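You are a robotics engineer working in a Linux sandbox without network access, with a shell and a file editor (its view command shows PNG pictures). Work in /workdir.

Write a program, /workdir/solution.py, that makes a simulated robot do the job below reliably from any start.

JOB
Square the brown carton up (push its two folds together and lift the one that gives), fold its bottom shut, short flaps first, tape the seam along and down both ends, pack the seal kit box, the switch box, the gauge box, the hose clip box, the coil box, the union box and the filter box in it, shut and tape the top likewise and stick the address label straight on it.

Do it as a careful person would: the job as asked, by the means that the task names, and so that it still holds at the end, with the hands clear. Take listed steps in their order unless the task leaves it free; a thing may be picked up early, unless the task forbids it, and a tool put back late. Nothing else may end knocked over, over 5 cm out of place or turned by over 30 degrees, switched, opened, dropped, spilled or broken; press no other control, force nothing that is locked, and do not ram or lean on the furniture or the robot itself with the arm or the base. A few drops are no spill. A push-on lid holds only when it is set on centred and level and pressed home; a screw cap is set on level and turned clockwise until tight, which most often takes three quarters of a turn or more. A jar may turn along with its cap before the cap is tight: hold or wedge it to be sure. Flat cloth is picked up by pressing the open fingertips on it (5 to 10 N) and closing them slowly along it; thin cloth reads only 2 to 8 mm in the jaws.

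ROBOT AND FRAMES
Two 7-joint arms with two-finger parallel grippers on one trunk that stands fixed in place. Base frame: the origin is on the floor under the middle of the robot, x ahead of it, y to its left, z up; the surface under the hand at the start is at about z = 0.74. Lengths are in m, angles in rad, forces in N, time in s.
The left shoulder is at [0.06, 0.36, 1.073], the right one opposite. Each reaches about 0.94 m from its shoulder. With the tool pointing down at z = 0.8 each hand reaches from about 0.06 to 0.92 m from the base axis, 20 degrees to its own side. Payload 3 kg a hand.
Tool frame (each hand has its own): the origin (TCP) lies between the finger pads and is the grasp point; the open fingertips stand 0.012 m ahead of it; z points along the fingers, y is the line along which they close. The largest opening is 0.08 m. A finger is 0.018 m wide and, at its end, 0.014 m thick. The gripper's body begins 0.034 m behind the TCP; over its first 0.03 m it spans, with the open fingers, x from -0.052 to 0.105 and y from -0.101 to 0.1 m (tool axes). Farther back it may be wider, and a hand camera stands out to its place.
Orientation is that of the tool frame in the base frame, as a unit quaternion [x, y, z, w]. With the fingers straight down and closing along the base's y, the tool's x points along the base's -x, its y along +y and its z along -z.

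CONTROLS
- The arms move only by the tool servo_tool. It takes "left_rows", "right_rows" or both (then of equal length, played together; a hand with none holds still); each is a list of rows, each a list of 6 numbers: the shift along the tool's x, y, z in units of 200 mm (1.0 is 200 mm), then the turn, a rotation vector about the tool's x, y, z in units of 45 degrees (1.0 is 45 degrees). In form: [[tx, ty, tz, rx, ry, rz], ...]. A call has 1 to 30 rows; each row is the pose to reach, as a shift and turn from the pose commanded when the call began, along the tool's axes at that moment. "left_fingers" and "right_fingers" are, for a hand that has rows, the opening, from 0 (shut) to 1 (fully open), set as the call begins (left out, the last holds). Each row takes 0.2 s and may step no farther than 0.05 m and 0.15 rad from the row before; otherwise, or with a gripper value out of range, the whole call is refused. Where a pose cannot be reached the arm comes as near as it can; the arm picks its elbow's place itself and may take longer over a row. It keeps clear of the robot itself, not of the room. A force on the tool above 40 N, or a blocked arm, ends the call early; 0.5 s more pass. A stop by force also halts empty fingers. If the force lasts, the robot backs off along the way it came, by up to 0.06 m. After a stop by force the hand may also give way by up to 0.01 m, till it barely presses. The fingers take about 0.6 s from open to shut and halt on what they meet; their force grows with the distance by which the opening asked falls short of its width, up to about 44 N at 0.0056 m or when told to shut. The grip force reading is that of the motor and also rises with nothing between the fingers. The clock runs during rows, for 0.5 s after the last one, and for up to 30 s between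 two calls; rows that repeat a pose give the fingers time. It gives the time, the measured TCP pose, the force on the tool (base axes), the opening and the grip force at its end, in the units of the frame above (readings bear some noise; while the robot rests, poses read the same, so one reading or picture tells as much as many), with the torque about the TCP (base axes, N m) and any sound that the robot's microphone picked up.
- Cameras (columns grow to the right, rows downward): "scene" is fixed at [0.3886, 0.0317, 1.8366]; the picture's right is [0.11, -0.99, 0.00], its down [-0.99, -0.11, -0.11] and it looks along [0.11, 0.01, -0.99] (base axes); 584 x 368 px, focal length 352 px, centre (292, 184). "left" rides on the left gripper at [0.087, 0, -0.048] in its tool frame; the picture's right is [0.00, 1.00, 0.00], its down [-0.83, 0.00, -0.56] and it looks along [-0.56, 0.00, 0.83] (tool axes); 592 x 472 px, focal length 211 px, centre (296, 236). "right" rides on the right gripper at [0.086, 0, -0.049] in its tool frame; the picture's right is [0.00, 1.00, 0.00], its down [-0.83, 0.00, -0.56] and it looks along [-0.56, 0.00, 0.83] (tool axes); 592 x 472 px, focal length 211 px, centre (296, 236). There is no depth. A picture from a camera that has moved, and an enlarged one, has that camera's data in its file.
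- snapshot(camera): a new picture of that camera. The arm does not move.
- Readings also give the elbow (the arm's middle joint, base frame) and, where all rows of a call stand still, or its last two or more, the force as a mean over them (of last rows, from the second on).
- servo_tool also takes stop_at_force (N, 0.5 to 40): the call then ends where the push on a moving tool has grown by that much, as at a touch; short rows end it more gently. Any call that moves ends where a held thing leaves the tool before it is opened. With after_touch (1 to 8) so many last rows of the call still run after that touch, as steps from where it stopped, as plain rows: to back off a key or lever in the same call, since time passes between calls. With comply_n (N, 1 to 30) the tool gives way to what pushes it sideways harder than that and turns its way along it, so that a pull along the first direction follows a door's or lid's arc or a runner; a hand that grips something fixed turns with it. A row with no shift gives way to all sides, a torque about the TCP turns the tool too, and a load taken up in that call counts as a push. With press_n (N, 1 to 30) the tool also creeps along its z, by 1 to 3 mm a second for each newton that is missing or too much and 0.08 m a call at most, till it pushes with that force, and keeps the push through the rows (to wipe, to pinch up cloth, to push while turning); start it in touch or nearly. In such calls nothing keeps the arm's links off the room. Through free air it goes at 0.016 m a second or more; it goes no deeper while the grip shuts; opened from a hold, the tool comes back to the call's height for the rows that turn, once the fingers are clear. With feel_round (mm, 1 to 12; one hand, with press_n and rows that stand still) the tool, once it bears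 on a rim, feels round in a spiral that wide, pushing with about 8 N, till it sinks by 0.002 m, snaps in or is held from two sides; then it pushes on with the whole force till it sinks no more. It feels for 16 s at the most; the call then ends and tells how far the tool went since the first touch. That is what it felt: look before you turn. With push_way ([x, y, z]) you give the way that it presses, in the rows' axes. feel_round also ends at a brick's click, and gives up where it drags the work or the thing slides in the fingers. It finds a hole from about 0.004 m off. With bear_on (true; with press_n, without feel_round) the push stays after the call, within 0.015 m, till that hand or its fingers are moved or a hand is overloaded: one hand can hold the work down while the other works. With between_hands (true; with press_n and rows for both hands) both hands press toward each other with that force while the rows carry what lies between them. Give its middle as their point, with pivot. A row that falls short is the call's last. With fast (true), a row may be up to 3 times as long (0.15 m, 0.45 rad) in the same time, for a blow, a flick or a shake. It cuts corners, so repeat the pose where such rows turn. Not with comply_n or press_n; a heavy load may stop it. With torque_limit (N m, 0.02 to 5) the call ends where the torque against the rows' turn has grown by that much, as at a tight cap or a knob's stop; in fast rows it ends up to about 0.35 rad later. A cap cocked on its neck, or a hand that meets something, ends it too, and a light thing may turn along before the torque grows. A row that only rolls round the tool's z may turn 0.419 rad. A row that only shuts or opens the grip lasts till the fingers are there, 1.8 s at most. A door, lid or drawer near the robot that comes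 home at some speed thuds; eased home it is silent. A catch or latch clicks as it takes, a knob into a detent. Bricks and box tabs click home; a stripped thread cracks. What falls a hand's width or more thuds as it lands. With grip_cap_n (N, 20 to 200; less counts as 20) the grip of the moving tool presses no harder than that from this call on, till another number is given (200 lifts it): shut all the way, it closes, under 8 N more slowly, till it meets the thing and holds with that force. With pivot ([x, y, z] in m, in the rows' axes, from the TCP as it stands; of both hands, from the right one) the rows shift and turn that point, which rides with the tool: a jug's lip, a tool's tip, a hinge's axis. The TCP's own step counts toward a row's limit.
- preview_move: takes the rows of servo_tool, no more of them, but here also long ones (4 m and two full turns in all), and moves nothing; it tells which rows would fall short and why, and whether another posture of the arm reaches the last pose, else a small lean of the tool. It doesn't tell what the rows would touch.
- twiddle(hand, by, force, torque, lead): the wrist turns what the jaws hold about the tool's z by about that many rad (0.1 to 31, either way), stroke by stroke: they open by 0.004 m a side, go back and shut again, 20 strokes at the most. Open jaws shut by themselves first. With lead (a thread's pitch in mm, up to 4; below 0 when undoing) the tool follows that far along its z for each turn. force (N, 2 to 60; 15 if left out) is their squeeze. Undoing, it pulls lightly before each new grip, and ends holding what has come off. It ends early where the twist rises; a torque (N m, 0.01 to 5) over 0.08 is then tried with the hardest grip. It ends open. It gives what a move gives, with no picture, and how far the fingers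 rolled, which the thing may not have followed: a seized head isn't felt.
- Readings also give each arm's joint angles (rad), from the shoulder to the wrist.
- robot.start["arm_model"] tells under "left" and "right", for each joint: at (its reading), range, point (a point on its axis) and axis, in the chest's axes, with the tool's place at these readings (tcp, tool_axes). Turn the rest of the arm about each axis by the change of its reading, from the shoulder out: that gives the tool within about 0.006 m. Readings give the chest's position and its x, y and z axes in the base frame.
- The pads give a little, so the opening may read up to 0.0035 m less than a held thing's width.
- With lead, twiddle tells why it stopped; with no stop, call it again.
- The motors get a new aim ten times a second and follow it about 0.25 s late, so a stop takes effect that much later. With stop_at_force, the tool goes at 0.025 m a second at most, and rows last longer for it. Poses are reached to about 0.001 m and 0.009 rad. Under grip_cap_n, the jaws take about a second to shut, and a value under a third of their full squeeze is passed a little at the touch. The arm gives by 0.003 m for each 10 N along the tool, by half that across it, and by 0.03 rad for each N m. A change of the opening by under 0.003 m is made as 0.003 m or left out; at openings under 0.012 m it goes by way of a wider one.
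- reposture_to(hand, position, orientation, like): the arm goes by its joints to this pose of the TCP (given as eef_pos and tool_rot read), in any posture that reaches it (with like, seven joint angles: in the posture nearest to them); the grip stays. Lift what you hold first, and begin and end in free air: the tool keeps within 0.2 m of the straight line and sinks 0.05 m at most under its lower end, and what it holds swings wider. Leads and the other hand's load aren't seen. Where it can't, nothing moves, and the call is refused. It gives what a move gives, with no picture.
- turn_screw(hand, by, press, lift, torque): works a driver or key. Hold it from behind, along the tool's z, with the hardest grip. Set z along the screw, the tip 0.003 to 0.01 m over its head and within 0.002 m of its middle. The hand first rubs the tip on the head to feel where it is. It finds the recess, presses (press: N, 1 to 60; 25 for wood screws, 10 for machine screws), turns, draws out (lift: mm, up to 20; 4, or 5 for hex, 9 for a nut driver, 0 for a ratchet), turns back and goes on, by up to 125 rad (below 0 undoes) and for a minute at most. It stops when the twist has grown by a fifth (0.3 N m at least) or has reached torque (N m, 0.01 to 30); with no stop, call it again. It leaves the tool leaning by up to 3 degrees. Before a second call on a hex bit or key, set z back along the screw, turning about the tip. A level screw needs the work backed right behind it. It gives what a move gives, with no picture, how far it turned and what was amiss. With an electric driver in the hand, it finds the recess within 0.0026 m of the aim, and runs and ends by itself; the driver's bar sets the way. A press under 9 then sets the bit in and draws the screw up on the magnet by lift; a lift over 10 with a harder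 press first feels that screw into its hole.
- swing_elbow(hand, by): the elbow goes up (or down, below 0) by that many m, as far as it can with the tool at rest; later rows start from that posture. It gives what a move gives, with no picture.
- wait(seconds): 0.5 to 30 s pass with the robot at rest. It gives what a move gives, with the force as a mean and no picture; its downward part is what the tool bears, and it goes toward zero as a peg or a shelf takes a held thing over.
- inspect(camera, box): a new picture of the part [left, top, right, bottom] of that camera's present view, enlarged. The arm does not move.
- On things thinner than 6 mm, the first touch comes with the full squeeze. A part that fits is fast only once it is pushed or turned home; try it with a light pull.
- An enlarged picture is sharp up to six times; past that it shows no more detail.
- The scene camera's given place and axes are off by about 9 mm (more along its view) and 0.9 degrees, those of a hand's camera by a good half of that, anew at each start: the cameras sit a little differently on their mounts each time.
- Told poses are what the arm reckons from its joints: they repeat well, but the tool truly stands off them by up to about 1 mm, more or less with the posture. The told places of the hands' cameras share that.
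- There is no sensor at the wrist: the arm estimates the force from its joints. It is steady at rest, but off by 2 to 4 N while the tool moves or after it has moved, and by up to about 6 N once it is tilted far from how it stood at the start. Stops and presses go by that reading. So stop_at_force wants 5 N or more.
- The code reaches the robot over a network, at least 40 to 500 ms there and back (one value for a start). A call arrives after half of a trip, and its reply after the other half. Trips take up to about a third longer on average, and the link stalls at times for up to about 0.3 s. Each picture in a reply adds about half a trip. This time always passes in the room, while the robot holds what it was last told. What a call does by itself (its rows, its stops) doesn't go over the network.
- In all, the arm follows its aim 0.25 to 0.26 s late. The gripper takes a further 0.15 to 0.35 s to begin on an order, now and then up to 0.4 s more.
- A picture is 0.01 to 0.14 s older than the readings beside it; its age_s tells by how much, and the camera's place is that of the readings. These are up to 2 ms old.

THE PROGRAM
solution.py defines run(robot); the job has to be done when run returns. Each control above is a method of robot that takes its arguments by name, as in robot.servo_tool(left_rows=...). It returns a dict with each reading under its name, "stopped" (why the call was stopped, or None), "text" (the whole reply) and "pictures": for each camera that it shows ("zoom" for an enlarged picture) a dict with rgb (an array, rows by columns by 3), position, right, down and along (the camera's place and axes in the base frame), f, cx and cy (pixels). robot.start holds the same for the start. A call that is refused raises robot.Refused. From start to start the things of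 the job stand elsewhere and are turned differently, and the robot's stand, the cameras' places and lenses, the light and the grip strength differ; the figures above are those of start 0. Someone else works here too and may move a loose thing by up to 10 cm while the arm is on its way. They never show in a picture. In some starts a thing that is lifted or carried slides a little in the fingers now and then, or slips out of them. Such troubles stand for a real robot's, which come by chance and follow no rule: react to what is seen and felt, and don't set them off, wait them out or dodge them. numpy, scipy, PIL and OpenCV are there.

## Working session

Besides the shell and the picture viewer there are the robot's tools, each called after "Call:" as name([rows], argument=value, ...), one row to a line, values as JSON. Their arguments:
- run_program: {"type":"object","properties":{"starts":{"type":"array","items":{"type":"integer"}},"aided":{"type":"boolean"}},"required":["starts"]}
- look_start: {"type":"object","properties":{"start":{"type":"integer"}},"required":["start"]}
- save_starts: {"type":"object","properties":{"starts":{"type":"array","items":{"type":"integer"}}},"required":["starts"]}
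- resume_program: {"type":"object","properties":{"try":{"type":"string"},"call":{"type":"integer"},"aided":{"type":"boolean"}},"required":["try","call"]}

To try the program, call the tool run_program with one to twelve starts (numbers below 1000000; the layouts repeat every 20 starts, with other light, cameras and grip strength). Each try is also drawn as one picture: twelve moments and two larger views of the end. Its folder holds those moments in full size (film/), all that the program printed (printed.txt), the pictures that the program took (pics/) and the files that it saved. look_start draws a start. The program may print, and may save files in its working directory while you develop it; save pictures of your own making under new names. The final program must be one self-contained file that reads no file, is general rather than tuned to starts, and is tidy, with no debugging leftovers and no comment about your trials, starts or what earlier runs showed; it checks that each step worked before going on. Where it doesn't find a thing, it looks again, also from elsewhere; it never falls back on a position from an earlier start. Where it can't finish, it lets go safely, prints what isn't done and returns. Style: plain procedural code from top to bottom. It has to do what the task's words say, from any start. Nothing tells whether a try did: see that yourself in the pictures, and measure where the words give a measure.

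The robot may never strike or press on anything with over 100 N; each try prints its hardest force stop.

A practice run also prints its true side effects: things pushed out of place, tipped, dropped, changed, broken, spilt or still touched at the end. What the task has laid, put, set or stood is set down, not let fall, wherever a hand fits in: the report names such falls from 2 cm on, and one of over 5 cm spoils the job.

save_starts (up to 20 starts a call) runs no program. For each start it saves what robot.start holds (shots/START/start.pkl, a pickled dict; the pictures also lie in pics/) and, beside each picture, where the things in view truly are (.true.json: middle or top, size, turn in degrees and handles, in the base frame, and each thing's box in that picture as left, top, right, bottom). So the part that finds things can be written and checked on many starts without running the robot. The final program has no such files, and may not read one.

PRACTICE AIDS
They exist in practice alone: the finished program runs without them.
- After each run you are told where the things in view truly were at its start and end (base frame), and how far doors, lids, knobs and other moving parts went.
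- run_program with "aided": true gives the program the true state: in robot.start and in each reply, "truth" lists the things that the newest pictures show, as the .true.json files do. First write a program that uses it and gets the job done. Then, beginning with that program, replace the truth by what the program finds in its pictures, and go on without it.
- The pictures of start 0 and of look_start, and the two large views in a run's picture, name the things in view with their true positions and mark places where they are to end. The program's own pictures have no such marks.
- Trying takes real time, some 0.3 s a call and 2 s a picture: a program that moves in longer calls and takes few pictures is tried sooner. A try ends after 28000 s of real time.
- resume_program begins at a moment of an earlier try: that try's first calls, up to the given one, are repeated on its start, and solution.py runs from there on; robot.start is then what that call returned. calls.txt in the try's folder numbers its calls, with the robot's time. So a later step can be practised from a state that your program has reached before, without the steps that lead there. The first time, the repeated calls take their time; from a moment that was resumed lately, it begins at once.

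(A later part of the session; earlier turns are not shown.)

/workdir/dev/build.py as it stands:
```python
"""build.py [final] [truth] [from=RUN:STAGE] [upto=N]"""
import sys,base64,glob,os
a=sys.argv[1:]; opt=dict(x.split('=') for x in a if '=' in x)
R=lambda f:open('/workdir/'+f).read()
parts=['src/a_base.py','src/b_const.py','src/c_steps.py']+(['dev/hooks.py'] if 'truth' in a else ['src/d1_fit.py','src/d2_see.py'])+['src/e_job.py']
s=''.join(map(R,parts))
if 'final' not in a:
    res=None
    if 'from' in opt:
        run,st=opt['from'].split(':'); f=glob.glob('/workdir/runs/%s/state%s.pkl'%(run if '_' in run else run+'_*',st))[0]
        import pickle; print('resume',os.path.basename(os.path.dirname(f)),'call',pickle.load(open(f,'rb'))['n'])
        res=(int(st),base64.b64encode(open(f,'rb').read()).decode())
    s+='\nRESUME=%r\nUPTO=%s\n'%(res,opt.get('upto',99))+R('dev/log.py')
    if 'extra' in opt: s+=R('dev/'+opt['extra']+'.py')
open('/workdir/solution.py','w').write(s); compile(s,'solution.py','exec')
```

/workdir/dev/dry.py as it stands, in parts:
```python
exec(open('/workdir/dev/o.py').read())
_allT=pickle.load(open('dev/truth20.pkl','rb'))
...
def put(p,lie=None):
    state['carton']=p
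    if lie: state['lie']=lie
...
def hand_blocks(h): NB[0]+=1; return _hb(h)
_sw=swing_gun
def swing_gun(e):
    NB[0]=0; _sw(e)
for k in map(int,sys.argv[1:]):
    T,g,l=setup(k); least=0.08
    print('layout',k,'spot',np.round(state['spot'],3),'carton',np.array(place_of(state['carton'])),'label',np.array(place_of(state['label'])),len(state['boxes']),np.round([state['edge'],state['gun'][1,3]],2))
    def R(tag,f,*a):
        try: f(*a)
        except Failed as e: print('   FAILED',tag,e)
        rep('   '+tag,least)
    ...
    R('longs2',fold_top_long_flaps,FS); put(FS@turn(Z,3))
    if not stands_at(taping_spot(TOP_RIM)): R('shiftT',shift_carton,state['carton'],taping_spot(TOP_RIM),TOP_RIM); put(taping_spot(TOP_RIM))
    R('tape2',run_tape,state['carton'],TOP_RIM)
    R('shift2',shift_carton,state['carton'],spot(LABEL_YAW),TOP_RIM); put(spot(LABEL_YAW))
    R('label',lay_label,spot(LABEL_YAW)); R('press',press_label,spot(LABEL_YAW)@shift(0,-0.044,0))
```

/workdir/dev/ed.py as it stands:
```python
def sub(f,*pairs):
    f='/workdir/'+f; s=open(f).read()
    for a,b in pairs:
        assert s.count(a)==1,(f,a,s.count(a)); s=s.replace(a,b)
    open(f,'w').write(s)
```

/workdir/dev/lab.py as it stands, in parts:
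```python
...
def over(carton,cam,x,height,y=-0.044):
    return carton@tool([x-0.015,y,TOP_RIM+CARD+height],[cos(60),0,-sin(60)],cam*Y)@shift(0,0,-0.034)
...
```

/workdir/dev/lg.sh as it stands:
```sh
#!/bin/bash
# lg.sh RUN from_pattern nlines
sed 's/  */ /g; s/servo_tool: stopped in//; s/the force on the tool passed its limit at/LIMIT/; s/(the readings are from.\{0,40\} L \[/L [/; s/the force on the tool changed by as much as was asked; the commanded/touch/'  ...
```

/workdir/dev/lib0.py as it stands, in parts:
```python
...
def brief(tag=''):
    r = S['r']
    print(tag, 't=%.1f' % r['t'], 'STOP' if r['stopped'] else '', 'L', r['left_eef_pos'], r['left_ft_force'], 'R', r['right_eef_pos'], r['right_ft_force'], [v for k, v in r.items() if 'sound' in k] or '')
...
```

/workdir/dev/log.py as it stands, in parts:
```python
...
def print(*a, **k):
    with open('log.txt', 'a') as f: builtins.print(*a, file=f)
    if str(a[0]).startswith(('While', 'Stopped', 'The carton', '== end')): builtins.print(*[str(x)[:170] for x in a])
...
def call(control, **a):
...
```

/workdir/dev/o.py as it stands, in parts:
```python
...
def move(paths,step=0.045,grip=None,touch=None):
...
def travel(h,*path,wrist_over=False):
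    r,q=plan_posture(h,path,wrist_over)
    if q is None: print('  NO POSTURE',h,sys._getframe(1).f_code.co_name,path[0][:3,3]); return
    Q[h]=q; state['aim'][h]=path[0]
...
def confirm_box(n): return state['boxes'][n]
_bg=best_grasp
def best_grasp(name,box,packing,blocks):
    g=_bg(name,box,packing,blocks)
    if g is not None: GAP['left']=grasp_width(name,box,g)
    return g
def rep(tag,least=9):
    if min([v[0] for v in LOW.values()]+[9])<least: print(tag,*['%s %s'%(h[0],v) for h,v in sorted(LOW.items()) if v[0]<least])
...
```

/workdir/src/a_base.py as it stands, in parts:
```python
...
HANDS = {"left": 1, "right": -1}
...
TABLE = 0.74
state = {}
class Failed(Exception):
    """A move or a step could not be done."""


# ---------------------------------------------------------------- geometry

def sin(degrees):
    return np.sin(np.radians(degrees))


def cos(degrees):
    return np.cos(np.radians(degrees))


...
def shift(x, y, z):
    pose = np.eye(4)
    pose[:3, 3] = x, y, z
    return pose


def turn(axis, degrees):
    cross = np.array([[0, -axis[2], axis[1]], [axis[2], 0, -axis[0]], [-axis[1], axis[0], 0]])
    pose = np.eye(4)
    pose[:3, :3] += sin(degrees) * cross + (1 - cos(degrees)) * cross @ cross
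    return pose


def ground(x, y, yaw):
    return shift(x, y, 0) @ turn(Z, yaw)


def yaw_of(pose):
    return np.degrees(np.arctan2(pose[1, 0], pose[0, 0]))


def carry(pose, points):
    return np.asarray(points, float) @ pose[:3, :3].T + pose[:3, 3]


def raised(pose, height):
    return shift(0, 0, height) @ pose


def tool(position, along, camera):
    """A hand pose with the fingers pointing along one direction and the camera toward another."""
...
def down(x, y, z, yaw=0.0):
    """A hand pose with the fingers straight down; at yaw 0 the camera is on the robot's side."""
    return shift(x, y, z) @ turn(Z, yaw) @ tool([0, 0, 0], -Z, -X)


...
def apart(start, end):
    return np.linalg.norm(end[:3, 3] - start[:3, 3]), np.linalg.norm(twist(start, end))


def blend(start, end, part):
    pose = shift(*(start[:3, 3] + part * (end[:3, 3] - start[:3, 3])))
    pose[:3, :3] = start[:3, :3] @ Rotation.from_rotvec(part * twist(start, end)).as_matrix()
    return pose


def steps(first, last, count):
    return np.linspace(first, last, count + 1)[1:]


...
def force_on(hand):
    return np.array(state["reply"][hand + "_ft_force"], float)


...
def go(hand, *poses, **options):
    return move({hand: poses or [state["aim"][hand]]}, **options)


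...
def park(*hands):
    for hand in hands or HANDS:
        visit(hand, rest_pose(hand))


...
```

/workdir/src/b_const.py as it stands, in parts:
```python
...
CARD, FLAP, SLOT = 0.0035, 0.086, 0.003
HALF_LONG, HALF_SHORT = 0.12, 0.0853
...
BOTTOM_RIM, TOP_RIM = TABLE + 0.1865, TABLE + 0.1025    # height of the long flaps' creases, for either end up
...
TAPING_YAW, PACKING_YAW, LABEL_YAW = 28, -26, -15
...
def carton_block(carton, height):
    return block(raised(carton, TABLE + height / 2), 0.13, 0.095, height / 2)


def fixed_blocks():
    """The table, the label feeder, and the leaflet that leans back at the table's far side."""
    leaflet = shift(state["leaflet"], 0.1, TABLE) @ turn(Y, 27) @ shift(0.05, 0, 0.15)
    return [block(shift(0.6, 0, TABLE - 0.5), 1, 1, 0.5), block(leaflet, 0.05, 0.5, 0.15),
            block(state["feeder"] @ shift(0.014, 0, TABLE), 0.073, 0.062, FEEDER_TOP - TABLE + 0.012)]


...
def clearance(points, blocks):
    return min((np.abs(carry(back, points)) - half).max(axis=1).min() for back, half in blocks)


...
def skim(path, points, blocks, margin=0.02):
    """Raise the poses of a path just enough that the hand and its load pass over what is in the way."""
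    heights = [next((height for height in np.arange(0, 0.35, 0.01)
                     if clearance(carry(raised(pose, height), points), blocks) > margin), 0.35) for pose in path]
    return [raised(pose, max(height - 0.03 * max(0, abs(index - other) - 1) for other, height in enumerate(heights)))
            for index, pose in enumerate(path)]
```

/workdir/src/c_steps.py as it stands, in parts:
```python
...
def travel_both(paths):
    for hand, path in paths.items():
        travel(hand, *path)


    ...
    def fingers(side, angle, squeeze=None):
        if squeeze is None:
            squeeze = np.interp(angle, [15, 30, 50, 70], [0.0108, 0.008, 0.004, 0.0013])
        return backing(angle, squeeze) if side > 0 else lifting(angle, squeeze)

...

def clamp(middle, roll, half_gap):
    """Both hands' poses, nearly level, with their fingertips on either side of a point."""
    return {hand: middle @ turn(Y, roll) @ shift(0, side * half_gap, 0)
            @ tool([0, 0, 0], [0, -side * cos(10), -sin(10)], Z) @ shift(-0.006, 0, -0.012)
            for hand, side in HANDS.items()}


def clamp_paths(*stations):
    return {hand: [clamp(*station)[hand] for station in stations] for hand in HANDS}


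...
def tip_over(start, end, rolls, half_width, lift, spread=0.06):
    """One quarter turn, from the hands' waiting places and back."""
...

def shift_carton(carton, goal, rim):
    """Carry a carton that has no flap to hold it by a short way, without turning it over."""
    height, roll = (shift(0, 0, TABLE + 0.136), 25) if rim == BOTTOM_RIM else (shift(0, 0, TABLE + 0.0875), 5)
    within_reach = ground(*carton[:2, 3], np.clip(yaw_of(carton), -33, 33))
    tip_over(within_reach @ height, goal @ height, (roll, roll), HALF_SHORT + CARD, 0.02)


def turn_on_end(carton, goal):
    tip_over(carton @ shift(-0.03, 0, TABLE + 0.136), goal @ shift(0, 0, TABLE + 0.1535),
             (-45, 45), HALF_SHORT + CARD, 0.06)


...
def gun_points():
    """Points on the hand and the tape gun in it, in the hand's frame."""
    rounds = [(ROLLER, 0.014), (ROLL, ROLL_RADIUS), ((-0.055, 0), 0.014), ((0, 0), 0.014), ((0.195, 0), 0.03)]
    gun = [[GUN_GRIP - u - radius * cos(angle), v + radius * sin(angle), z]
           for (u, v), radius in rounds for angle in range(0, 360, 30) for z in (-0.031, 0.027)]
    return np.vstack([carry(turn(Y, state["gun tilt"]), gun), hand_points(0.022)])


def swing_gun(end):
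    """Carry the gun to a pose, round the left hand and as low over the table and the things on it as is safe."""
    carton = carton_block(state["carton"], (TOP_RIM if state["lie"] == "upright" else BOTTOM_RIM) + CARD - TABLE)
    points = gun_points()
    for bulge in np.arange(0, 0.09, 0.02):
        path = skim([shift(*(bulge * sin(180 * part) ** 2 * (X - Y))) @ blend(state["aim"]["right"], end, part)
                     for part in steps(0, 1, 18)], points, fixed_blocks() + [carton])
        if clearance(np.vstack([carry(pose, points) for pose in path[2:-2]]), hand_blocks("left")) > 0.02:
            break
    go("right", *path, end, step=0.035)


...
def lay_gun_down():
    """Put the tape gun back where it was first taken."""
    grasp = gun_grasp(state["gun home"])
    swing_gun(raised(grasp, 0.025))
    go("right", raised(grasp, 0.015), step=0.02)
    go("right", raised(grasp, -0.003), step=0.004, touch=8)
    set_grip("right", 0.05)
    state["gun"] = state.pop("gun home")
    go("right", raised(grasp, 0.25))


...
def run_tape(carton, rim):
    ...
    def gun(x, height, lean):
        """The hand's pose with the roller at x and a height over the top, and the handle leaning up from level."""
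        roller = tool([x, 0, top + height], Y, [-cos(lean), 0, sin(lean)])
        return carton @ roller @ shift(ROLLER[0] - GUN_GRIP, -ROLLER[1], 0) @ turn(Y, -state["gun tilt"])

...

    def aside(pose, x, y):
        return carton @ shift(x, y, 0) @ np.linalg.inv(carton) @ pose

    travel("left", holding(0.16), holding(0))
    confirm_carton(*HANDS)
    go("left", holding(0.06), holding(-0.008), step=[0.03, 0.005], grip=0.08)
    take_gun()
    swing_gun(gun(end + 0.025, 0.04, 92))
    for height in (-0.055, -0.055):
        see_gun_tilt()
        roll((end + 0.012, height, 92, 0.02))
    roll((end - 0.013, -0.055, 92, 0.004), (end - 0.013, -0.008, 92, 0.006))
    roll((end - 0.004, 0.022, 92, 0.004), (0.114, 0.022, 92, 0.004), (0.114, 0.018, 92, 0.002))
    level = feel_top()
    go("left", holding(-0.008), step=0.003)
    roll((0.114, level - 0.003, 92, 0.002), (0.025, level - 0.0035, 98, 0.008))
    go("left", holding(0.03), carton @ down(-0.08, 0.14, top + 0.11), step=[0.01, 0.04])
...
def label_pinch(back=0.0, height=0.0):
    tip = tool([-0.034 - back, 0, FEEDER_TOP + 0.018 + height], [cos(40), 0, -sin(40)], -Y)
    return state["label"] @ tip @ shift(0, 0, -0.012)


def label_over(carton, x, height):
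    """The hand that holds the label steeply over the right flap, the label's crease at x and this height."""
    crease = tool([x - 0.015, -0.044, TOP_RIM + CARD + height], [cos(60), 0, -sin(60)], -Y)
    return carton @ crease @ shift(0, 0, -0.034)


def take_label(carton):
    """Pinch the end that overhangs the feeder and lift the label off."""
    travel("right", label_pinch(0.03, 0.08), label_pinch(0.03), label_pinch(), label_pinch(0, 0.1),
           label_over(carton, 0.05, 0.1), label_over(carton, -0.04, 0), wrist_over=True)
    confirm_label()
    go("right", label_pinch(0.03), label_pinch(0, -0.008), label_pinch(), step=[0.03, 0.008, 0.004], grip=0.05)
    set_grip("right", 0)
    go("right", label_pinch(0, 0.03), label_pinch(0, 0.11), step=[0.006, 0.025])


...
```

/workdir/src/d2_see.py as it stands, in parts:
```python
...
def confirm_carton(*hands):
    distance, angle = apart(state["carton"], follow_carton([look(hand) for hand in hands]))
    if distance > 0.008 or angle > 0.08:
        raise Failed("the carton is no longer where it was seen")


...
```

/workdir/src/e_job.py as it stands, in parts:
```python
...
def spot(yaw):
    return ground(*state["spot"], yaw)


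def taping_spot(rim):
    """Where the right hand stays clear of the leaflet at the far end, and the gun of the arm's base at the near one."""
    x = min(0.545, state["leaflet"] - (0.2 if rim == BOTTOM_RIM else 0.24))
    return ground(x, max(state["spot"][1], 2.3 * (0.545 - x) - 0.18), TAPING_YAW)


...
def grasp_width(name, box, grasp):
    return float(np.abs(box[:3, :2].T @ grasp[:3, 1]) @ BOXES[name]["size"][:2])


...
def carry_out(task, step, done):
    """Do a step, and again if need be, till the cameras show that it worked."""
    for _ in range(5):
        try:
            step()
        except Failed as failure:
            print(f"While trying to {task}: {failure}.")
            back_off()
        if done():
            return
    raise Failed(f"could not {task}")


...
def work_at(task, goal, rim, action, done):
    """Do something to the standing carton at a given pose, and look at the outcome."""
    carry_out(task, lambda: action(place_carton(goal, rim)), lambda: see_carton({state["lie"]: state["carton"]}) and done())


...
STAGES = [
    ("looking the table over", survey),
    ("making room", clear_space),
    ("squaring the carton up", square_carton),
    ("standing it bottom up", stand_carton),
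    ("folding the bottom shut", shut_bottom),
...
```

```bash
cd /workdir && python3 - <<'E'
exec(open('dev/ed.py').read())
sub('src/c_steps.py',
('''def clamp(middle, roll, half_gap):
    """Both hands' poses, nearly level, with their fingertips on either side of a point."""
    return {hand: middle @ turn(Y, roll) @ shift(0, side * half_gap, 0)
            @ tool([0, 0, 0], [0, -side * cos(10), -sin(10)], Z) @ shift(-0.006, 0, -0.012)
            for hand, side in HANDS.items()}


def clamp_paths(*stations):
    return {hand: [clamp(*station)[hand] for station in stations] for hand in HANDS}
''','''def clamp_paths(*stations, pitch=10):
    """Both hands' paths with their fingertips on either side of a point, given with a roll and half their distance."""
    return {hand: [middle @ turn(Y, roll) @ shift(0, side * half_gap, 0)
                   @ tool([0, 0, 0], [0, -side * cos(pitch), -sin(pitch)], Z) @ shift(-0.006, 0, -0.012)
                   for middle, roll, half_gap in stations] for hand, side in HANDS.items()}
'''),
('''def shift_carton(carton, goal, rim):
    """Carry a carton that has no flap to hold it by a short way, without turning it over."""
    height, roll = (shift(0, 0, TABLE + 0.136), 25) if rim == BOTTOM_RIM else (shift(0, 0, TABLE + 0.0875), 5)
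    within_reach = ground(*carton[:2, 3], np.clip(yaw_of(carton), -33, 33))
    tip_over(within_reach @ height, goal @ height, (roll, roll), HALF_SHORT + CARD, 0.02)
''','''def slide_between(start, end):
    """Slide the carton over the table between the fingertips, with the hands steep to keep above the label feeder."""
    def path(*stations):
        return clamp_paths(*[(pose, 0, HALF_SHORT + CARD + gap) for pose, gap in stations], pitch=50)

    travel_both(path((raised(start, 0.15), 0.05), (start, 0), (end, 0)))
    confirm_carton(*HANDS)
    move(path((start, 0.035), (start, 0.008), (start, -0.004)), step=[0.03, 0.012, 0.002], grip=0.06)
    move(path(*[(blend(start, end, part), -0.004) for part in steps(0, 1, 14)]))
    move(path((end, 0.008), (end, 0.03), (raised(end, 0.15), 0.05)), step=[0.004, 0.015, 0.045])
    park()


def shift_carton(carton, goal, rim):
    """Move a carton that has no flap to hold it by a short way, without turning it over."""
    start = ground(*carton[:2, 3], np.clip(yaw_of(carton), -33, 33))
    if rim == TOP_RIM:
        slide_between(raised(start, TOP_RIM - 0.013), raised(goal, TOP_RIM - 0.013))
    else:
        tip_over(raised(start, TABLE + 0.136), raised(goal, TABLE + 0.136), (25, 25), HALF_SHORT + CARD, 0.02)
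'''),
('''def swing_gun(end):
    """Carry the gun to a pose, round the left hand and as low over the table and the things on it as is safe."""
    carton = carton_block(state["carton"], (TOP_RIM if state["lie"] == "upright" else BOTTOM_RIM) + CARD - TABLE)
    points = gun_points()
    for bulge in np.arange(0, 0.09, 0.02):
        path = skim([shift(*(bulge * sin(180 * part) ** 2 * (X - Y))) @ blend(state["aim"]["right"], end, part)
                     for part in steps(0, 1, 18)], points, fixed_blocks() + [carton])
        if clearance(np.vstack([carry(pose, points) for pose in path[2:-2]]), hand_blocks("left")) > 0.02:
            break
    go("right", *path, end, step=0.035)
''','''def swing_gun(lying, standing, parts):
    """Carry the gun between a pose over its place and one at the carton, wide of the left hand and low over the rest."""
    def between(part, lag):
        pose = blend(lying, standing, 1 - (1 - part) ** 2)
        pose[1:3, 3] = lying[1:3, 3] + (standing - lying)[1:3, 3] * (part ** lag, part)
        return pose

    carton = carton_block(state["carton"], (TOP_RIM if state["lie"] == "upright" else BOTTOM_RIM) + CARD - TABLE)
    points = gun_points()
    for lag in np.linspace(1, 1.6, 5):
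        path = skim([between(part, lag) for part in parts], points, fixed_blocks() + [carton])
        if clearance(np.vstack([carry(pose, points) for pose in path]), hand_blocks("left")) > 0.055:
            break
    go("right", *path, between(parts[-1], 1), step=0.035)
'''),
('    swing_gun(raised(grasp, 0.025))\n','    swing_gun(raised(grasp, 0.025), state["aim"]["right"], steps(1, 0, 20))\n'),
('    swing_gun(gun(end + 0.025, 0.04, 92))\n','    swing_gun(state["aim"]["right"], gun(end + 0.025, 0.04, 92), steps(0, 1, 20))\n'),
('''    """Pinch the end that overhangs the feeder and lift the label off."""
    travel("right", label_pinch(0.03, 0.08), label_pinch(0.03), label_pinch(), label_pinch(0, 0.1),
           label_over(carton, 0.05, 0.1), label_over(carton, -0.04, 0), wrist_over=True)
''','''    """Pinch the end that overhangs the feeder, lift the label off and bring it beside the carton."""
    travel("right", label_pinch(0.03, 0.08), label_pinch(0.03), label_pinch(), label_pinch(0.03, 0.2), wrist_over=True)
'''),
('''    go("right", label_pinch(0, 0.03), label_pinch(0, 0.11), step=[0.006, 0.025])
''','''    go("right", label_pinch(0, 0.03), label_pinch(0.03, 0.2), step=[0.006, 0.025])
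    with suppress(Failed):
        travel("right", shift(0, -0.1, 0) @ label_over(carton, 0.045, 0.18), label_over(carton, 0.045, 0.07),
               label_over(carton, -0.04, 0), label_over(carton, -0.04, 0.15))
'''))
sub('src/a_base.py',('''    """A move or a step could not be done."""
''','''    """A move or a step could not be done."""


class GivenUp(Exception):
    """A step could not be done in several tries."""
'''))
sub('src/e_job.py',('    raise Failed(f"could not {task}")','    raise GivenUp(f"could not {task}")'))
sub('dev/dry.py',('''def swing_gun(e):
    NB[0]=0; _sw(e)''','''def swing_gun(*e):
    NB[0]=0; _sw(*e)'''))
sub('dev/o.py',('''_bg=best_grasp
def best_grasp(name,box,packing,blocks):
    g=_bg(name,box,packing,blocks)
    if g is not None: GAP['left']=grasp_width(name,box,g)
    return g
''','''_pb=pick_box
def pick_box(name,g,onward):
    GAP['left']=grasp_width(name,state['boxes'][name],g); return _pb(name,g,onward)
'''))
E
grep -n "clamp(" src/*.py; (python3 dev/dry.py 1 2 3 5 > /tmp/d1.txt 2>&1 & python3 dev/dry.py 10 12 14 9 > /tmp/d2.txt 2>&1; wait); cat /tmp/d1.txt /tmp/d2.txt | cut -c1-220
```

```text
layout 1 spot [ 0.48 -0.15] carton [  0.5   -0.04 -15.  ] label [ 0.71 -0.28 15.  ] 7 [ 0.26 -0.48]
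   aside coil box
layout 2 spot [ 0.54 -0.18] carton [ 0.61 -0.17  0.  ] label [ 0.84 -0.45  0.  ] 7 [ 0.41 -0.63]
   aside union box
layout 3 spot [ 0.5  -0.18] carton [ 0.5  -0.17 15.  ] label [ 0.78 -0.44 16.  ] 7 [ 0.36 -0.63]
   aside union box
layout 5 spot [ 0.48 -0.18] carton [ 0.46 -0.07  0.  ] label [ 0.69 -0.35  0.  ] 7 [ 0.26 -0.53]
   aside switch box
   aside union box
   aside filter box
layout 10 spot [ 0.48 -0.18] carton [ 0.4  -0.13 20.  ] label [  0.8   -0.36 -35.  ] 7 [ 0.27 -0.6 ]
   aside hose clip box
layout 12 spot [ 0.54 -0.15] carton [ 0.67 -0.1   7.  ] label [ 0.91 -0.31 -8.  ] 7 [ 0.41 -0.48]
layout 14 spot [ 0.5 -0.1] carton [ 0.55  0.01 -1.  ] label [  0.91  -0.21 -13.  ] 7 [ 0.36 -0.43]
   aside union box
layout 9 spot [ 0.5  -0.18] carton [  0.56  -0.12 -11.  ] label [  0.82  -0.4  -25.  ] 7 [ 0.36 -0.58]
```

```bash
cd /workdir && python3 dev/build.py from=082_start1:10
```

```text
resume 082_start1 call 446
```

Call:
resume_program(try="082_start1", call=446, aided=true)

```text
start 1: the program ran to its end; ended at 1043 s after 55 calls; force stops 0; side effects: none; picture: runs/085_start1/film.png
truly, at the start (base frame, m): brown carton middle [0.503, -0.036, 0.742], turned -105.0 degrees; seal kit box middle [0.502, 0.355, 0.752], turned 0.0 degrees; brown carton inside top [0.46, -0.024, 0.828], turned -105.0 degrees; switch box middle [0.323, 0.167, 0.754], turned 148.0 degrees; gauge box middle [0.664, 0.155, 0.758], turned 162.0 degrees; hose clip box middle [0.496, 0.222, 0.755], turned -80.0 degrees; coil box middle [0.328, 0.295, 0.76], turned -174.0 degrees; union box middle [0.6, 0.339, 0.753], turned -118.0 degrees; filter box middle [0.402, 0.265, 0.759], turned -173.0 degrees; address label middle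 [0.707, -0.284, 0.815], turned -75.0 degrees; brown carton left wall middle [0.512, -0.002, 0.749], turned to 2.0 degrees (shut 90.0, open 0.0); brown carton left bottom flap middle [0.425, 0.021, 0.749], turned to 0.0 degrees (shut 90.0, open 0.0); brown carton front bottom flap middle [0.413, -0.012, 0.742], turned to 0.0 degrees (shut 90.0, open 0.0); brown carton back wall middle [0.46, -0.2, 0.752], turned to 178.0 degrees (shut 90.0, open 0.0); brown carton left top flap middle [0.599, -0.025, 0.749], turned to 0.0 degrees (shut 90.0, open 0.0); brown carton front top flap middle [0.594, -0.06, 0.742], turned to 0.0 degrees (shut 90.0, open 0.0)
truly, at the end (base frame, m): brown carton middle [0.521, -0.18, 0.792], turned 165.0 degrees; address label middle [0.707, -0.284, 0.815], turned -75.0 degrees; brown carton front top flap middle [0.532, -0.138, 0.843], turned to 90.0 degrees (shut 90.0, open 0.0); blue tape gun middle [0.481, -0.452, 0.769], turned 4.0 degrees; brown carton right top flap middle [0.467, -0.076, 0.839], turned to 89.7 degrees (shut 90.0, open 0.0); brown carton back top flap middle [0.555, -0.054, 0.843], turned to 89.9 degrees (shut 90.0, open 0.0); brown carton right wall middle [0.426, -0.065, 0.792], turned to 90.1 degrees (shut 90.0, open 0.0)
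truly, parts that move: brown carton left wall turns from 90 (shut) to 0 (open) degrees: 2 at the start, 2 to 134.8 on the way, 90.1 at the end; brown carton left bottom flap turns from 90 (shut) to 0 (open) degrees: 0 at the start, 0 to 147 on the way, 89.7 at the end; brown carton front bottom flap turns from 90 (shut) to 0 (open) degrees: 0 at the start, 0 to 90.3 on the way, 90 at the end; brown carton back wall turns from 90 (shut) to 0 (open) degrees: 178 at the start, 45.2 to 178 on the way, 89.9 at the end; brown carton left top flap turns from 90 (shut) to 0 (open) degrees: 0 at the start, 0 to 106.7 on the way, 89.7 at the end; brown carton front top flap turns from 90 (shut) to 0 (open) degrees: 0 at the start, -0.6 to 90.2 on the way, 90 at the end; brown carton back bottom flap turns from 90 (shut) to 0 (open) degrees: 0 at the start, 0 to 90.3 on the way, 90 at the end; brown carton back top flap turns from 90 (shut) to 0 (open) degrees: 0 at the start, -0.1 to 90.3 on the way, 89.9 at the end
Traceback (most recent call last):
  File "solution.py", line 1690, in run
    stage()
    ~~~~~^^
  File "solution.py", line 1790, in stage
    fn()
    ~~^^
  File "solution.py", line 1664, in stick_label
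    work_at("stick the label on", spot(LABEL_YAW), TOP_RIM, lay_label, see_label_on_carton)
    ~~~~~~~^^^^^^^^^^^^^^^^^^^^^^^^^^^^^^^^^^^^^^^^^^^^^^^^^^^^^^^^^^^^^^^^^^^^^^^^^^^^^^^^
  File "solution.py", line 1574, in work_at
    carry_out(task, lambda: action(place_carton(goal, rim)), lambda: see_carton({state["lie"]: state["carton"]}) and done())
    ~~~~~~~~~^^^^^^^^^^^^^^^^^^^^^^^^^^^^^^^^^^^^^^^^^^^^^^^^^^^^^^^^^^^^^^^^^^^^^^^^^^^^^^^^^^^^^^^^^^^^^^^^^^^^^^^^^^^^^^^
  File "solution.py", line 1541, in carry_out
    step()
    ~~~~^^
  File "solution.py", line 1574, in <lambda>
    carry_out(task, lambda: action(place_carton(goal, rim)), lambda: see_carton({state["lie"]: state["carton"]}) and done())
                                   ~~~~~~~~~~~~^^^^^^^^^^^
  File "solution.py", line 1568, in place_carton
    carry_out("bring the carton into place", step, lambda: see_carton({state["lie"]: goal}) and stands_at(goal))
    ~~~~~~~~~^^^^^^^^^^^^^^^^^^^^^^^^^^^^^^^^^^^^^^^^^^^^^^^^^^^^^^^^^^^^^^^^^^^^^^^^^^^^^^^^^^^^^^^^^^^^^^^^^^^
  File "solution.py", line 1547, in carry_out
    raise GivenUp(f"could not {task}")
<run_path>.GivenUp: could not bring the carton into place
Stopped: could not bring the carton into place. Not done: sticking the label on.
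== end: call 501 t=1043
```

```bash
cd /workdir && dev/lg.sh 085_start1 'stage 10' 14 230; grep -h "label on carton True" runs/0[78]*/log.txt runs/07*/printed.txt | uniq | head -20
```

```text
== stage 10 sticking the label on: call 446 t=938
 carton upright [ 0.544 -0.097 -14.852] rack 89.9 [90. 90. 87. 86.] share 0.98 err [21.7 83.5] -0.9
 carton upright [ 0.544 -0.097 -14.939] rack 90.0 [90. 90. 86. 86.] share 0.98 err [21.6 83.3] 0.1
 carton upright [ 0.543 -0.097 -14.905] rack 90.2 [89. 90. 86. 86.] share 0.98 err [21.3 83.1] 0.1
 carton upright [ 0.544 -0.097 -14.965] rack 90.0 [90. 90. 86. 86.] share 0.98 err [22.5 82.9] 0.0
 carton upright [ 0.544 -0.097 -15.005] rack 90.1 [89. 90. 87. 86.] share 0.98 err [22.6 82.8] -0.0
Stopped: could not bring the carton into place. Not done: sticking the label on.
== end: call 501 t=1043
     label on carton True [ 0.007 -0.04  -0.37 ]
     label on carton True [ 0.007 -0.04  -0.11 ]
     label on carton True [ 0.004 -0.045  0.304]
     label on carton True [ 0.004 -0.045  0.418]
     label on carton True [ 0.004 -0.044  0.015]
     label on carton True [ 0.004 -0.044  0.025]
     label on carton True [ 0.005 -0.045 -0.263]
     label on carton True [ 0.005 -0.045 -0.357]
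```

```bash
cd /workdir && cat > dev/x1.py <<'E'

def stage_dbg():
    C=state['carton']; start=raised(ground(*C[:2,3],yaw_of(C)),TOP_RIM-0.013)
    for pitch in (50,35):
        def path(*stations):
            return clamp_paths(*[(pose, 0, HALF_SHORT + CARD + gap) for pose, gap in stations], pitch=pitch)
        if pitch==50: travel_both(path((raised(start, 0.15), 0.05), (start, 0)))
        move(path((raised(start,0.02), 0.02), (start, 0.008)), step=[0.03, 0.012], grip=0.06)
        for g in (0.002,0,-0.002,-0.004,-0.006,-0.008):
            move(path((start,g),(start,g),(start,g)),step=0.002)
            builtins.print(pitch,g,*[np.round(C[:3,:3].T@force_on(h),1) for h in HANDS])
        move(path((start,0.008)),step=0.004)
    raise SystemExit
STAGES[:]=[('x',stage_dbg)]
E
python3 dev/build.py from=082_start1:10 extra=x1
```

```text
resume 082_start1 call 446
```

Call:
resume_program(try="082_start1", call=446)

```text
start 1: the program ran to its end; ended at 965 s after 18 calls; force stops 0; side effects: none; picture: runs/086_start1/film.png
truly, at the start (base frame, m): brown carton middle [0.503, -0.036, 0.742], turned -105.0 degrees; seal kit box middle [0.502, 0.355, 0.752], turned 0.0 degrees; brown carton inside top [0.46, -0.024, 0.828], turned -105.0 degrees; switch box middle [0.323, 0.167, 0.754], turned 148.0 degrees; gauge box middle [0.664, 0.155, 0.758], turned 162.0 degrees; hose clip box middle [0.496, 0.222, 0.755], turned -80.0 degrees; coil box middle [0.328, 0.295, 0.76], turned -174.0 degrees; union box middle [0.6, 0.339, 0.753], turned -118.0 degrees; filter box middle [0.402, 0.265, 0.759], turned -173.0 degrees; address label middle [0.707, -0.284, 0.815], turned -75.0 degrees; brown carton left wall middle [0.512, -0.002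, 0.749], turned to 2.0 degrees (shut 90.0, open 0.0); brown carton left bottom flap middle [0.425, 0.021, 0.749], turned to 0.0 degrees (shut 90.0, open 0.0); brown carton front bottom flap middle [0.413, -0.012, 0.742], turned to 0.0 degrees (shut 90.0, open 0.0); brown carton back wall middle [0.46, -0.2, 0.752], turned to 178.0 degrees (shut 90.0, open 0.0); brown carton left top flap middle [0.599, -0.025, 0.749], turned to 0.0 degrees (shut 90.0, open 0.0); brown carton front top flap middle [0.594, -0.06, 0.742], turned to 0.0 degrees (shut 90.0, open 0.0)
truly, at the end (base frame, m): brown carton middle [0.587, -0.158, 0.792], turned -149.0 degrees; address label middle [0.707, -0.284, 0.815], turned -75.0 degrees; brown carton back wall middle [0.499, -0.009, 0.792], turned to 89.9 degrees (shut 90.0, open 0.0); brown carton front top flap middle [0.565, -0.121, 0.843], turned to 90.0 degrees (shut 90.0, open 0.0); brown carton back top flap middle [0.521, -0.046, 0.843], turned to 90.0 degrees (shut 90.0, open 0.0); brown carton left top flap middle [0.61, -0.043, 0.839], turned to 89.7 degrees (shut 90.0, open 0.0); brown carton right top flap middle [0.475, -0.124, 0.839], turned to 89.7 degrees (shut 90.0, open 0.0); brown carton left wall middle [0.648, -0.021, 0.792], turned to 90.1 degrees (shut 90.0, open 0.0); brown carton right wall middle [0.438, -0.146, 0.792], turned to 90.1 degrees (shut 90.0, open 0.0); label feeder middle [0.732, -0.277, 0.777], turned -75.0 degrees; blue tape gun middle [0.481, -0.452, 0.769], turned 4.0 degrees; leaflet middle [0.873, 0.085, 0.873], turned -96.0 degrees
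truly, parts that move: brown carton left wall turns from 90 (shut) to 0 (open) degrees: 2 at the start, 2 to 90.1 on the way, 90.1 at the end; brown carton left bottom flap turns from 90 (shut) to 0 (open) degrees: 0 at the start, 0 to 0 on the way, 0 at the end; brown carton front bottom flap turns from 90 (shut) to 0 (open) degrees: 0 at the start, 0 to 0 on the way, 0 at the end; brown carton back wall turns from 90 (shut) to 0 (open) degrees: 178 at the start, 89.9 to 178 on the way, 89.9 at the end; brown carton left top flap turns from 90 (shut) to 0 (open) degrees: 0 at the start, 0 to 89.8 on the way, 89.7 at the end; brown carton front top flap turns from 90 (shut) to 0 (open) degrees: 0 at the start, 0 to 90.1 on the way, 90 at the end; brown carton right top flap turns from 90 (shut) to 0 (open) degrees: 89.9 at the start, 89.7 to 89.9 on the way, 89.7 at the end; brown carton back top flap turns from 90 (shut) to 0 (open) degrees: 90.1 at the start, 90 to 90.1 on the way, 90 at the end
50 0.002 [-0.1 -0.   0.4] [-2.5 -5.4 -2.2]
50 0 [-1.   3.8  0.6] [-2.8 -8.1 -2.3]
50 -0.002 [-1.1  8.5  1.7] [ -2.5 -11.8  -2.4]
50 -0.004 [ 0.5 11.9 -0.2] [ -2.5 -14.   -2.3]
50 -0.006 [ 0.5 16.2 -1.2] [ -2.8 -19.1  -2.2]
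50 -0.008 [-0.1 18.8 -0.9] [ -2.7 -22.5  -2.2]
35 0.002 [ 0.6 -2.1 -0.6] [-3.  -7.5 -2.3]
35 0 [ 0.7  1.2 -0.1] [-1.9 -9.5 -2.8]
35 -0.002 [-0.4  6.3  0.9] [ -2.  -12.   -2.2]
35 -0.004 [ 0.8  9.1 -0.4] [ -2.  -14.1  -2.7]
35 -0.006 [ 0.6 12.  -0.7] [ -1.9 -17.3  -2.7]
35 -0.008 [ 0.1 16.1 -1.1] [ -1.5 -21.   -2.3]
== end: call 464 t=965
```

```bash
cd /workdir && cat > dev/x1.py <<'E'

def stage_dbg():
    C=state['carton']; start=raised(ground(*C[:2,3],yaw_of(C)),TOP_RIM-0.013)
    def cx():
        r=call('snapshot',camera='scene'); t=[t for t in r['truth'] if t['name'].startswith('brown carton')]
        r=call('snapshot',camera='left'); t=[t for t in r['truth'] if t['name'].startswith('brown carton')]
        return [(x['name'][13:],np.round(carry(np.linalg.inv(C),x['centre']),3).tolist()) for x in t[:2]]
    for pitch,g,dz in ((50,-0.004,0),(50,-0.009,0),(35,-0.009,0),(50,-0.009,0.004)):
        def path(*stations):
            return clamp_paths(*[(pose, 0, HALF_SHORT + CARD + gap) for pose, gap in stations], pitch=pitch)
        if g==-0.004: travel_both(path((raised(start, 0.15), 0.05), (start, 0)))
        move(path((raised(start,0.02), 0.02), (start, 0.008),(start,g)), step=[0.03, 0.012,0.002], grip=0.06)
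        a=cx()
        e=raised(start@shift(-0.015,0,0),dz)
        move(path((raised(start,dz),g),(e,g),(e,g),(e,g)),step=0.003)
        builtins.print(pitch,g,*[np.round(C[:3,:3].T@force_on(h),1) for h in HANDS],a,cx())
        move(path((e,0.008)),step=0.004)
    raise SystemExit
STAGES[:]=[('x',stage_dbg)]
E
python3 dev/build.py from=082_start1:10 extra=x1
```

```text
resume 082_start1 call 446
```

Call:
resume_program(try="082_start1", call=446, aided=true)

```text
start 1: the program ran to its end; ended at 973 s after 30 calls; force stops 0; side effects: none; picture: runs/087_start1/film.png
truly, at the start (base frame, m): brown carton middle [0.503, -0.036, 0.742], turned -105.0 degrees; seal kit box middle [0.502, 0.355, 0.752], turned 0.0 degrees; brown carton inside top [0.46, -0.024, 0.828], turned -105.0 degrees; switch box middle [0.323, 0.167, 0.754], turned 148.0 degrees; gauge box middle [0.664, 0.155, 0.758], turned 162.0 degrees; hose clip box middle [0.496, 0.222, 0.755], turned -80.0 degrees; coil box middle [0.328, 0.295, 0.76], turned -174.0 degrees; union box middle [0.6, 0.339, 0.753], turned -118.0 degrees; filter box middle [0.402, 0.265, 0.759], turned -173.0 degrees; address label middle [0.707, -0.284, 0.815], turned -75.0 degrees; brown carton left wall middle [0.512, -0.002, 0.749], turned to 2.0 degrees (shut 90.0, open 0.0); brown carton left bottom flap middle [0.425, 0.021, 0.749], turned to 0.0 degrees (shut 90.0, open 0.0); brown carton front bottom flap middle [0.413, -0.012, 0.742], turned to 0.0 degrees (shut 90.0, open 0.0); brown carton back wall middle [0.46, -0.2, 0.752], turned to 178.0 degrees (shut 90.0, open 0.0); brown carton left top flap middle [0.599, -0.025, 0.749], turned to 0.0 degrees (shut 90.0, open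 0.0); brown carton front top flap middle [0.594, -0.06, 0.742], turned to 0.0 degrees (shut 90.0, open 0.0)
truly, at the end (base frame, m): brown carton middle [0.587, -0.159, 0.792], turned -149.0 degrees; address label middle [0.707, -0.284, 0.815], turned -75.0 degrees; brown carton back wall middle [0.498, -0.009, 0.792], turned to 89.9 degrees (shut 90.0, open 0.0); brown carton front top flap middle [0.565, -0.121, 0.843], turned to 90.0 degrees (shut 90.0, open 0.0); brown carton back top flap middle [0.521, -0.046, 0.843], turned to 90.0 degrees (shut 90.0, open 0.0); brown carton right top flap middle [0.476, -0.124, 0.839], turned to 89.7 degrees (shut 90.0, open 0.0); brown carton left top flap middle [0.61, -0.043, 0.839], turned to 89.7 degrees (shut 90.0, open 0.0); brown carton right wall middle [0.438, -0.146, 0.792], turned to 90.1 degrees (shut 90.0, open 0.0); label feeder middle [0.732, -0.277, 0.777], turned -75.0 degrees; blue tape gun middle [0.481, -0.452, 0.769], turned 4.0 degrees; leaflet middle [0.873, 0.085, 0.873], turned -96.0 degrees
truly, parts that move: brown carton left wall turns from 90 (shut) to 0 (open) degrees: 2 at the start, 2 to 90.1 on the way, 90.1 at the end; brown carton left bottom flap turns from 90 (shut) to 0 (open) degrees: 0 at the start, 0 to 0 on the way, 0 at the end; brown carton front bottom flap turns from 90 (shut) to 0 (open) degrees: 0 at the start, 0 to 0 on the way, 0 at the end; brown carton back wall turns from 90 (shut) to 0 (open) degrees: 178 at the start, 89.9 to 178 on the way, 89.9 at the end; brown carton left top flap turns from 90 (shut) to 0 (open) degrees: 0 at the start, 0 to 89.8 on the way, 89.7 at the end; brown carton front top flap turns from 90 (shut) to 0 (open) degrees: 0 at the start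, 0 to 90.1 on the way, 90 at the end; brown carton right top flap turns from 90 (shut) to 0 (open) degrees: 89.9 at the start, 89.7 to 89.9 on the way, 89.7 at the end; brown carton back top flap turns from 90 (shut) to 0 (open) degrees: 90.1 at the start, 90 to 90.1 on the way, 90 at the end
50 -0.004 [1.7 9.7 0.1] [ -1.  -14.5  -1.8] [('', [-0.0, -0.087, 0.792]), ('back wall', [0.0, 0.087, 0.792])] [('', [-0.0, -0.087, 0.792]), ('back wall', [0.0, 0.087, 0.792])]
50 -0.009 [ 1.7 22.3 -1.3] [ -1.7 -23.6  -2.6] [('', [-0.0, -0.087, 0.792]), ('back wall', [0.001, 0.086, 0.792])] [('', [0.0, -0.088, 0.792]), ('back wall', [0.001, 0.086, 0.792])]
35 -0.009 [ 2.5 19.6 -1.7] [ -0.7 -23.3  -3. ] [('', [-0.001, -0.087, 0.792]), ('back wall', [0.001, 0.086, 0.792])] [('', [-0.001, -0.087, 0.792]), ('back wall', [0.001, 0.086, 0.792])]
50 -0.009 [ 2.5 20.8 -0.2] [  0.  -24.9  -3.7] [('', [-0.001, -0.087, 0.792]), ('back wall', [0.001, 0.086, 0.792])] [('', [0.0, -0.088, 0.792]), ('back wall', [0.0, 0.086, 0.792])]
== end: call 476 t=973
```

```bash
cd /workdir && python3 - <<'E'
exec(open('dev/ed.py').read())
s=open('src/c_steps.py').read()
a=s.index('def slide_between'); b=s.index('def turn_on_end')
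s=s[:a]+'''def slide_across(carton, turned, goal):
    """Turn the carton and slide it sideways between the fingertips, with the hands steep to keep above the feeder."""
    def path(*stations):
        return clamp_paths(*[(raised(pose, TOP_RIM - 0.013), 0, HALF_SHORT + CARD + gap) for pose, gap in stations], pitch=50)

    travel_both(path((raised(carton, 0.15), 0.05), (carton, 0), (goal, 0)))
    confirm_carton(*HANDS)
    move(path((carton, 0.035), (carton, 0.008), (carton, -0.001)), step=[0.03, 0.012, 0.002], grip=0.06)
    move(path(*[(blend(carton, turned, part), -0.001) for part in steps(0, 1, 12)], (goal, -0.001)), step=0.01)
    move(path((goal, 0.008), (goal, 0.03), (raised(goal, 0.15), 0.05)), step=[0.004, 0.015, 0.045])
    park()


def push_along(carton, distance):
    """Push the upright carton along its seam with the left hand's open fingers."""
    def behind(gap, height):
        return carton @ down(-np.sign(distance) * (HALF_LONG + CARD + 0.009 + gap), 0, TOP_RIM - 0.012 + height)

    travel("left", behind(0.012, 0.18), behind(0.012, 0), behind(-abs(distance), 0))
    confirm_carton(*HANDS)
    go("left", behind(0.012, 0.08), behind(0.012, 0), behind(-abs(distance) - 0.001, 0), behind(0.008 - abs(distance), 0),
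       behind(0.008 - abs(distance), 0.18), step=[0.03, 0.008, 0.005, 0.005, 0.02], grip=0.07)
    park()


def shift_carton(carton, goal, rim):
    """Move a carton that has no flap to hold it by, without turning it over."""
    start = ground(*carton[:2, 3], np.clip(yaw_of(carton), -33, 33))
    along, across, _ = carry(np.linalg.inv(goal), carton[:3, 3])
    if rim == BOTTOM_RIM:
        tip_over(raised(start, TABLE + 0.136), raised(goal, TABLE + 0.136), (10, 10), HALF_SHORT + CARD, 0.02)
    elif abs(across) > 0.007 or apart(carton, goal)[1] > 0.1:
        slide_across(start, goal @ shift(along, across, 0), goal @ shift(along, 0, 0))
    else:
        push_along(carton, -along)


'''+s[b:]
open('src/c_steps.py','w').write(s)
sub('src/e_job.py',('''    work_at("stick the label on", spot(LABEL_YAW), TOP_RIM''','''    work_at("stick the label on", taping_spot(TOP_RIM) @ turn(Z, LABEL_YAW - TAPING_YAW), TOP_RIM'''))
sub('dev/dry.py',("R('shiftT',shift_carton,state['carton'],taping_spot(TOP_RIM),TOP_RIM); put(taping_spot(TOP_RIM))","R('shiftT',shift_carton,state['carton'],taping_spot(TOP_RIM),TOP_RIM); R('push',push_along,taping_spot(TOP_RIM)@shift(0.03,0,0),-0.03); R('push-',push_along,taping_spot(TOP_RIM)@shift(-0.03,0,0),0.03); put(taping_spot(TOP_RIM))"),
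("""R('shift2',shift_carton,state['carton'],spot(LABEL_YAW),TOP_RIM); put(spot(LABEL_YAW))
    R('label',lay_label,spot(LABEL_YAW)); R('press',press_label,spot(LABEL_YAW)@shift(0,-0.044,0))""","""LS=taping_spot(TOP_RIM) @ turn(Z, LABEL_YAW - TAPING_YAW); R('shift2',shift_carton,state['carton'],LS,TOP_RIM); put(LS)
    R('label',lay_label,LS); R('press',press_label,LS@shift(0,-0.044,0))"""),("least=0.08","least=0.12"))
E
(python3 dev/dry.py 1 2 5 > /tmp/d1.txt 2>&1 & python3 dev/dry.py 10 12 14 > /tmp/d2.txt 2>&1; wait); cat /tmp/d1.txt /tmp/d2.txt | grep -v aside | cut -c1-220; python3 dev/build.py from=082_start1:10
```

```text
layout 1 spot [ 0.48 -0.15] carton [  0.5   -0.04 -15.  ] label [ 0.71 -0.28 15.  ] 7 [ 0.26 -0.48]
   switch box l (0.11, ('pick_box', 0.33, 0.16, 0.84), array([ 1.01, -0.08, -0.41,  2.92, -0.11,  0.29, -2.99]))
   coil box l (0.1, ('pick_box', 0.39, 0.38, 0.86), array([ 0.38, -0.15, -0.49,  2.94, -0.21,  0.34, -2.95]))
layout 2 spot [ 0.54 -0.18] carton [ 0.61 -0.17  0.  ] label [ 0.84 -0.45  0.  ] 7 [ 0.41 -0.63]
layout 5 spot [ 0.48 -0.18] carton [ 0.46 -0.07  0.  ] label [ 0.69 -0.35  0.  ] 7 [ 0.26 -0.53]
   filter box l (0.08, ('pick_box', 0.38, 0.44, 0.85), array([-0.21, -0.14, -0.03,  2.96, -0.01,  0.32, -0.56]))
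   tape2 r (0.11, ('roll', 0.21, -0.19, 0.9), array([ 0.03,  0.01, -0.08,  2.93,  1.04,  1.68, -1.03]))
layout 10 spot [ 0.48 -0.18] carton [ 0.4  -0.13 20.  ] label [  0.8   -0.36 -35.  ] 7 [ 0.27 -0.6 ]
layout 12 spot [ 0.54 -0.15] carton [ 0.67 -0.1   7.  ] label [ 0.91 -0.31 -8.  ] 7 [ 0.41 -0.48]
layout 14 spot [ 0.5 -0.1] carton [ 0.55  0.01 -1.  ] label [  0.91  -0.21 -13.  ] 7 [ 0.36 -0.43]
resume 082_start1 call 446
```

Call:
resume_program(try="082_start1", call=446, aided=true)

```text
start 1: the program ran to its end; ended at 1048 s after 54 calls; force stops 0; side effects: none; picture: runs/088_start1/film.png
truly, at the start (base frame, m): brown carton middle [0.503, -0.036, 0.742], turned -105.0 degrees; seal kit box middle [0.502, 0.355, 0.752], turned 0.0 degrees; brown carton inside top [0.46, -0.024, 0.828], turned -105.0 degrees; switch box middle [0.323, 0.167, 0.754], turned 148.0 degrees; gauge box middle [0.664, 0.155, 0.758], turned 162.0 degrees; hose clip box middle [0.496, 0.222, 0.755], turned -80.0 degrees; coil box middle [0.328, 0.295, 0.76], turned -174.0 degrees; union box middle [0.6, 0.339, 0.753], turned -118.0 degrees; filter box middle [0.402, 0.265, 0.759], turned -173.0 degrees; address label middle [0.707, -0.284, 0.815], turned -75.0 degrees; brown carton left wall middle [0.512, -0.002, 0.749], turned to 2.0 degrees (shut 90.0, open 0.0); brown carton left bottom flap middle [0.425, 0.021, 0.749], turned to 0.0 degrees (shut 90.0, open 0.0); brown carton front bottom flap middle [0.413, -0.012, 0.742], turned to 0.0 degrees (shut 90.0, open 0.0); brown carton back wall middle [0.46, -0.2, 0.752], turned to 178.0 degrees (shut 90.0, open 0.0); brown carton left top flap middle [0.599, -0.025, 0.749], turned to 0.0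 degrees (shut 90.0, open 0.0); brown carton front top flap middle [0.594, -0.06, 0.742], turned to 0.0 degrees (shut 90.0, open 0.0)
truly, at the end (base frame, m): brown carton middle [0.517, -0.163, 0.792], turned 165.0 degrees; address label middle [0.533, -0.125, 0.845], turned -105.0 degrees; brown carton right top flap middle [0.464, -0.059, 0.839], turned to 89.7 degrees (shut 90.0, open 0.0); brown carton front top flap middle [0.528, -0.122, 0.843], turned to 89.9 degrees (shut 90.0, open 0.0); blue tape gun middle [0.481, -0.452, 0.769], turned 4.0 degrees; brown carton back top flap middle [0.552, -0.038, 0.843], turned to 89.9 degrees (shut 90.0, open 0.0); brown carton right wall middle [0.422, -0.047, 0.792], turned to 90.1 degrees (shut 90.0, open 0.0); brown carton back wall middle [0.563, 0.004, 0.792], turned to 89.9 degrees (shut 90.0, open 0.0)
truly, parts that move: brown carton left wall turns from 90 (shut) to 0 (open) degrees: 2 at the start, 2 to 90.1 on the way, 90.1 at the end; brown carton left bottom flap turns from 90 (shut) to 0 (open) degrees: 0 at the start, 0 to 0 on the way, 0 at the end; brown carton front bottom flap turns from 90 (shut) to 0 (open) degrees: 0 at the start, 0 to 0 on the way, 0 at the end; brown carton back wall turns from 90 (shut) to 0 (open) degrees: 178 at the start, 89.9 to 178 on the way, 89.9 at the end; brown carton left top flap turns from 90 (shut) to 0 (open) degrees: 0 at the start, 0 to 89.8 on the way, 89.7 at the end; brown carton front top flap turns from 90 (shut) to 0 (open) degrees: 0 at the start, 0 to 90.1 on the way, 89.9 at the end; brown carton right top flap turns from 90 (shut) to 0 (open) degrees: 89.9 at the start, 89.7 to 89.9 on the way, 89.7 at the end; brown carton back top flap turns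 from 90 (shut) to 0 (open) degrees: 90.1 at the start, 89.9 to 90.1 on the way, 89.9 at the end
The carton is packed, taped and labelled.
== end: call 500 t=1047
```

```bash
cd /workdir && dev/lg.sh 088_start1 'stage 10' 14 230
```

```text
== stage 10 sticking the label on: call 446 t=938
 carton upright [ 0.552 -0.084 -15.442] rack 90.0 [88. 90. 86. 86.] share 0.97 err [23.1 82.8] -0.4
 carton upright [ 0.539 -0.081 -15.615] rack 90.0 [90. 90. 86. 86.] share 0.97 err [23.2 82.2] -0.6
 label [ 0.706 -0.282 15.332] err [-0.6 1.6] 0.3
 carton upright [ 0.54 -0.081 -15.671] rack 89.9 [90. 90. 86. 86.] share 0.88 err [22.9 82. ] -0.7
 label on carton True [ 0.005 -0.046 -0.126]
 carton upright [ 0.54 -0.081 -15.663] rack 90.1 [84. 90. 85. 86.] share 0.89 err [22.5 82.4] -0.7
 label on carton True [ 0.005 -0.046 0.15 ]
The carton is packed, taped and labelled.
== end: call 500 t=1047
```

```bash
cd /workdir && python3 dev/build.py && cat > dev/brief.sh <<'E'
#!/bin/bash
# brief.sh RUN : unusual lines of all starts of a run
for d in /workdir/runs/$1_start*; do echo "--- $(basename $d)"; /workdir/dev/lg.sh $(basename $d) 'stage 0' 9999 ${2:-170} | awk '/^== stage/{s=$3} /LIMIT|REFUSED|ASTRAY|force |follow|wide|not inside|False|left the|thud|tilt|short/{print s": "$0}' | head -${3:-14}; done
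E
chmod +x dev/brief.sh
```

```text
(no output)
```

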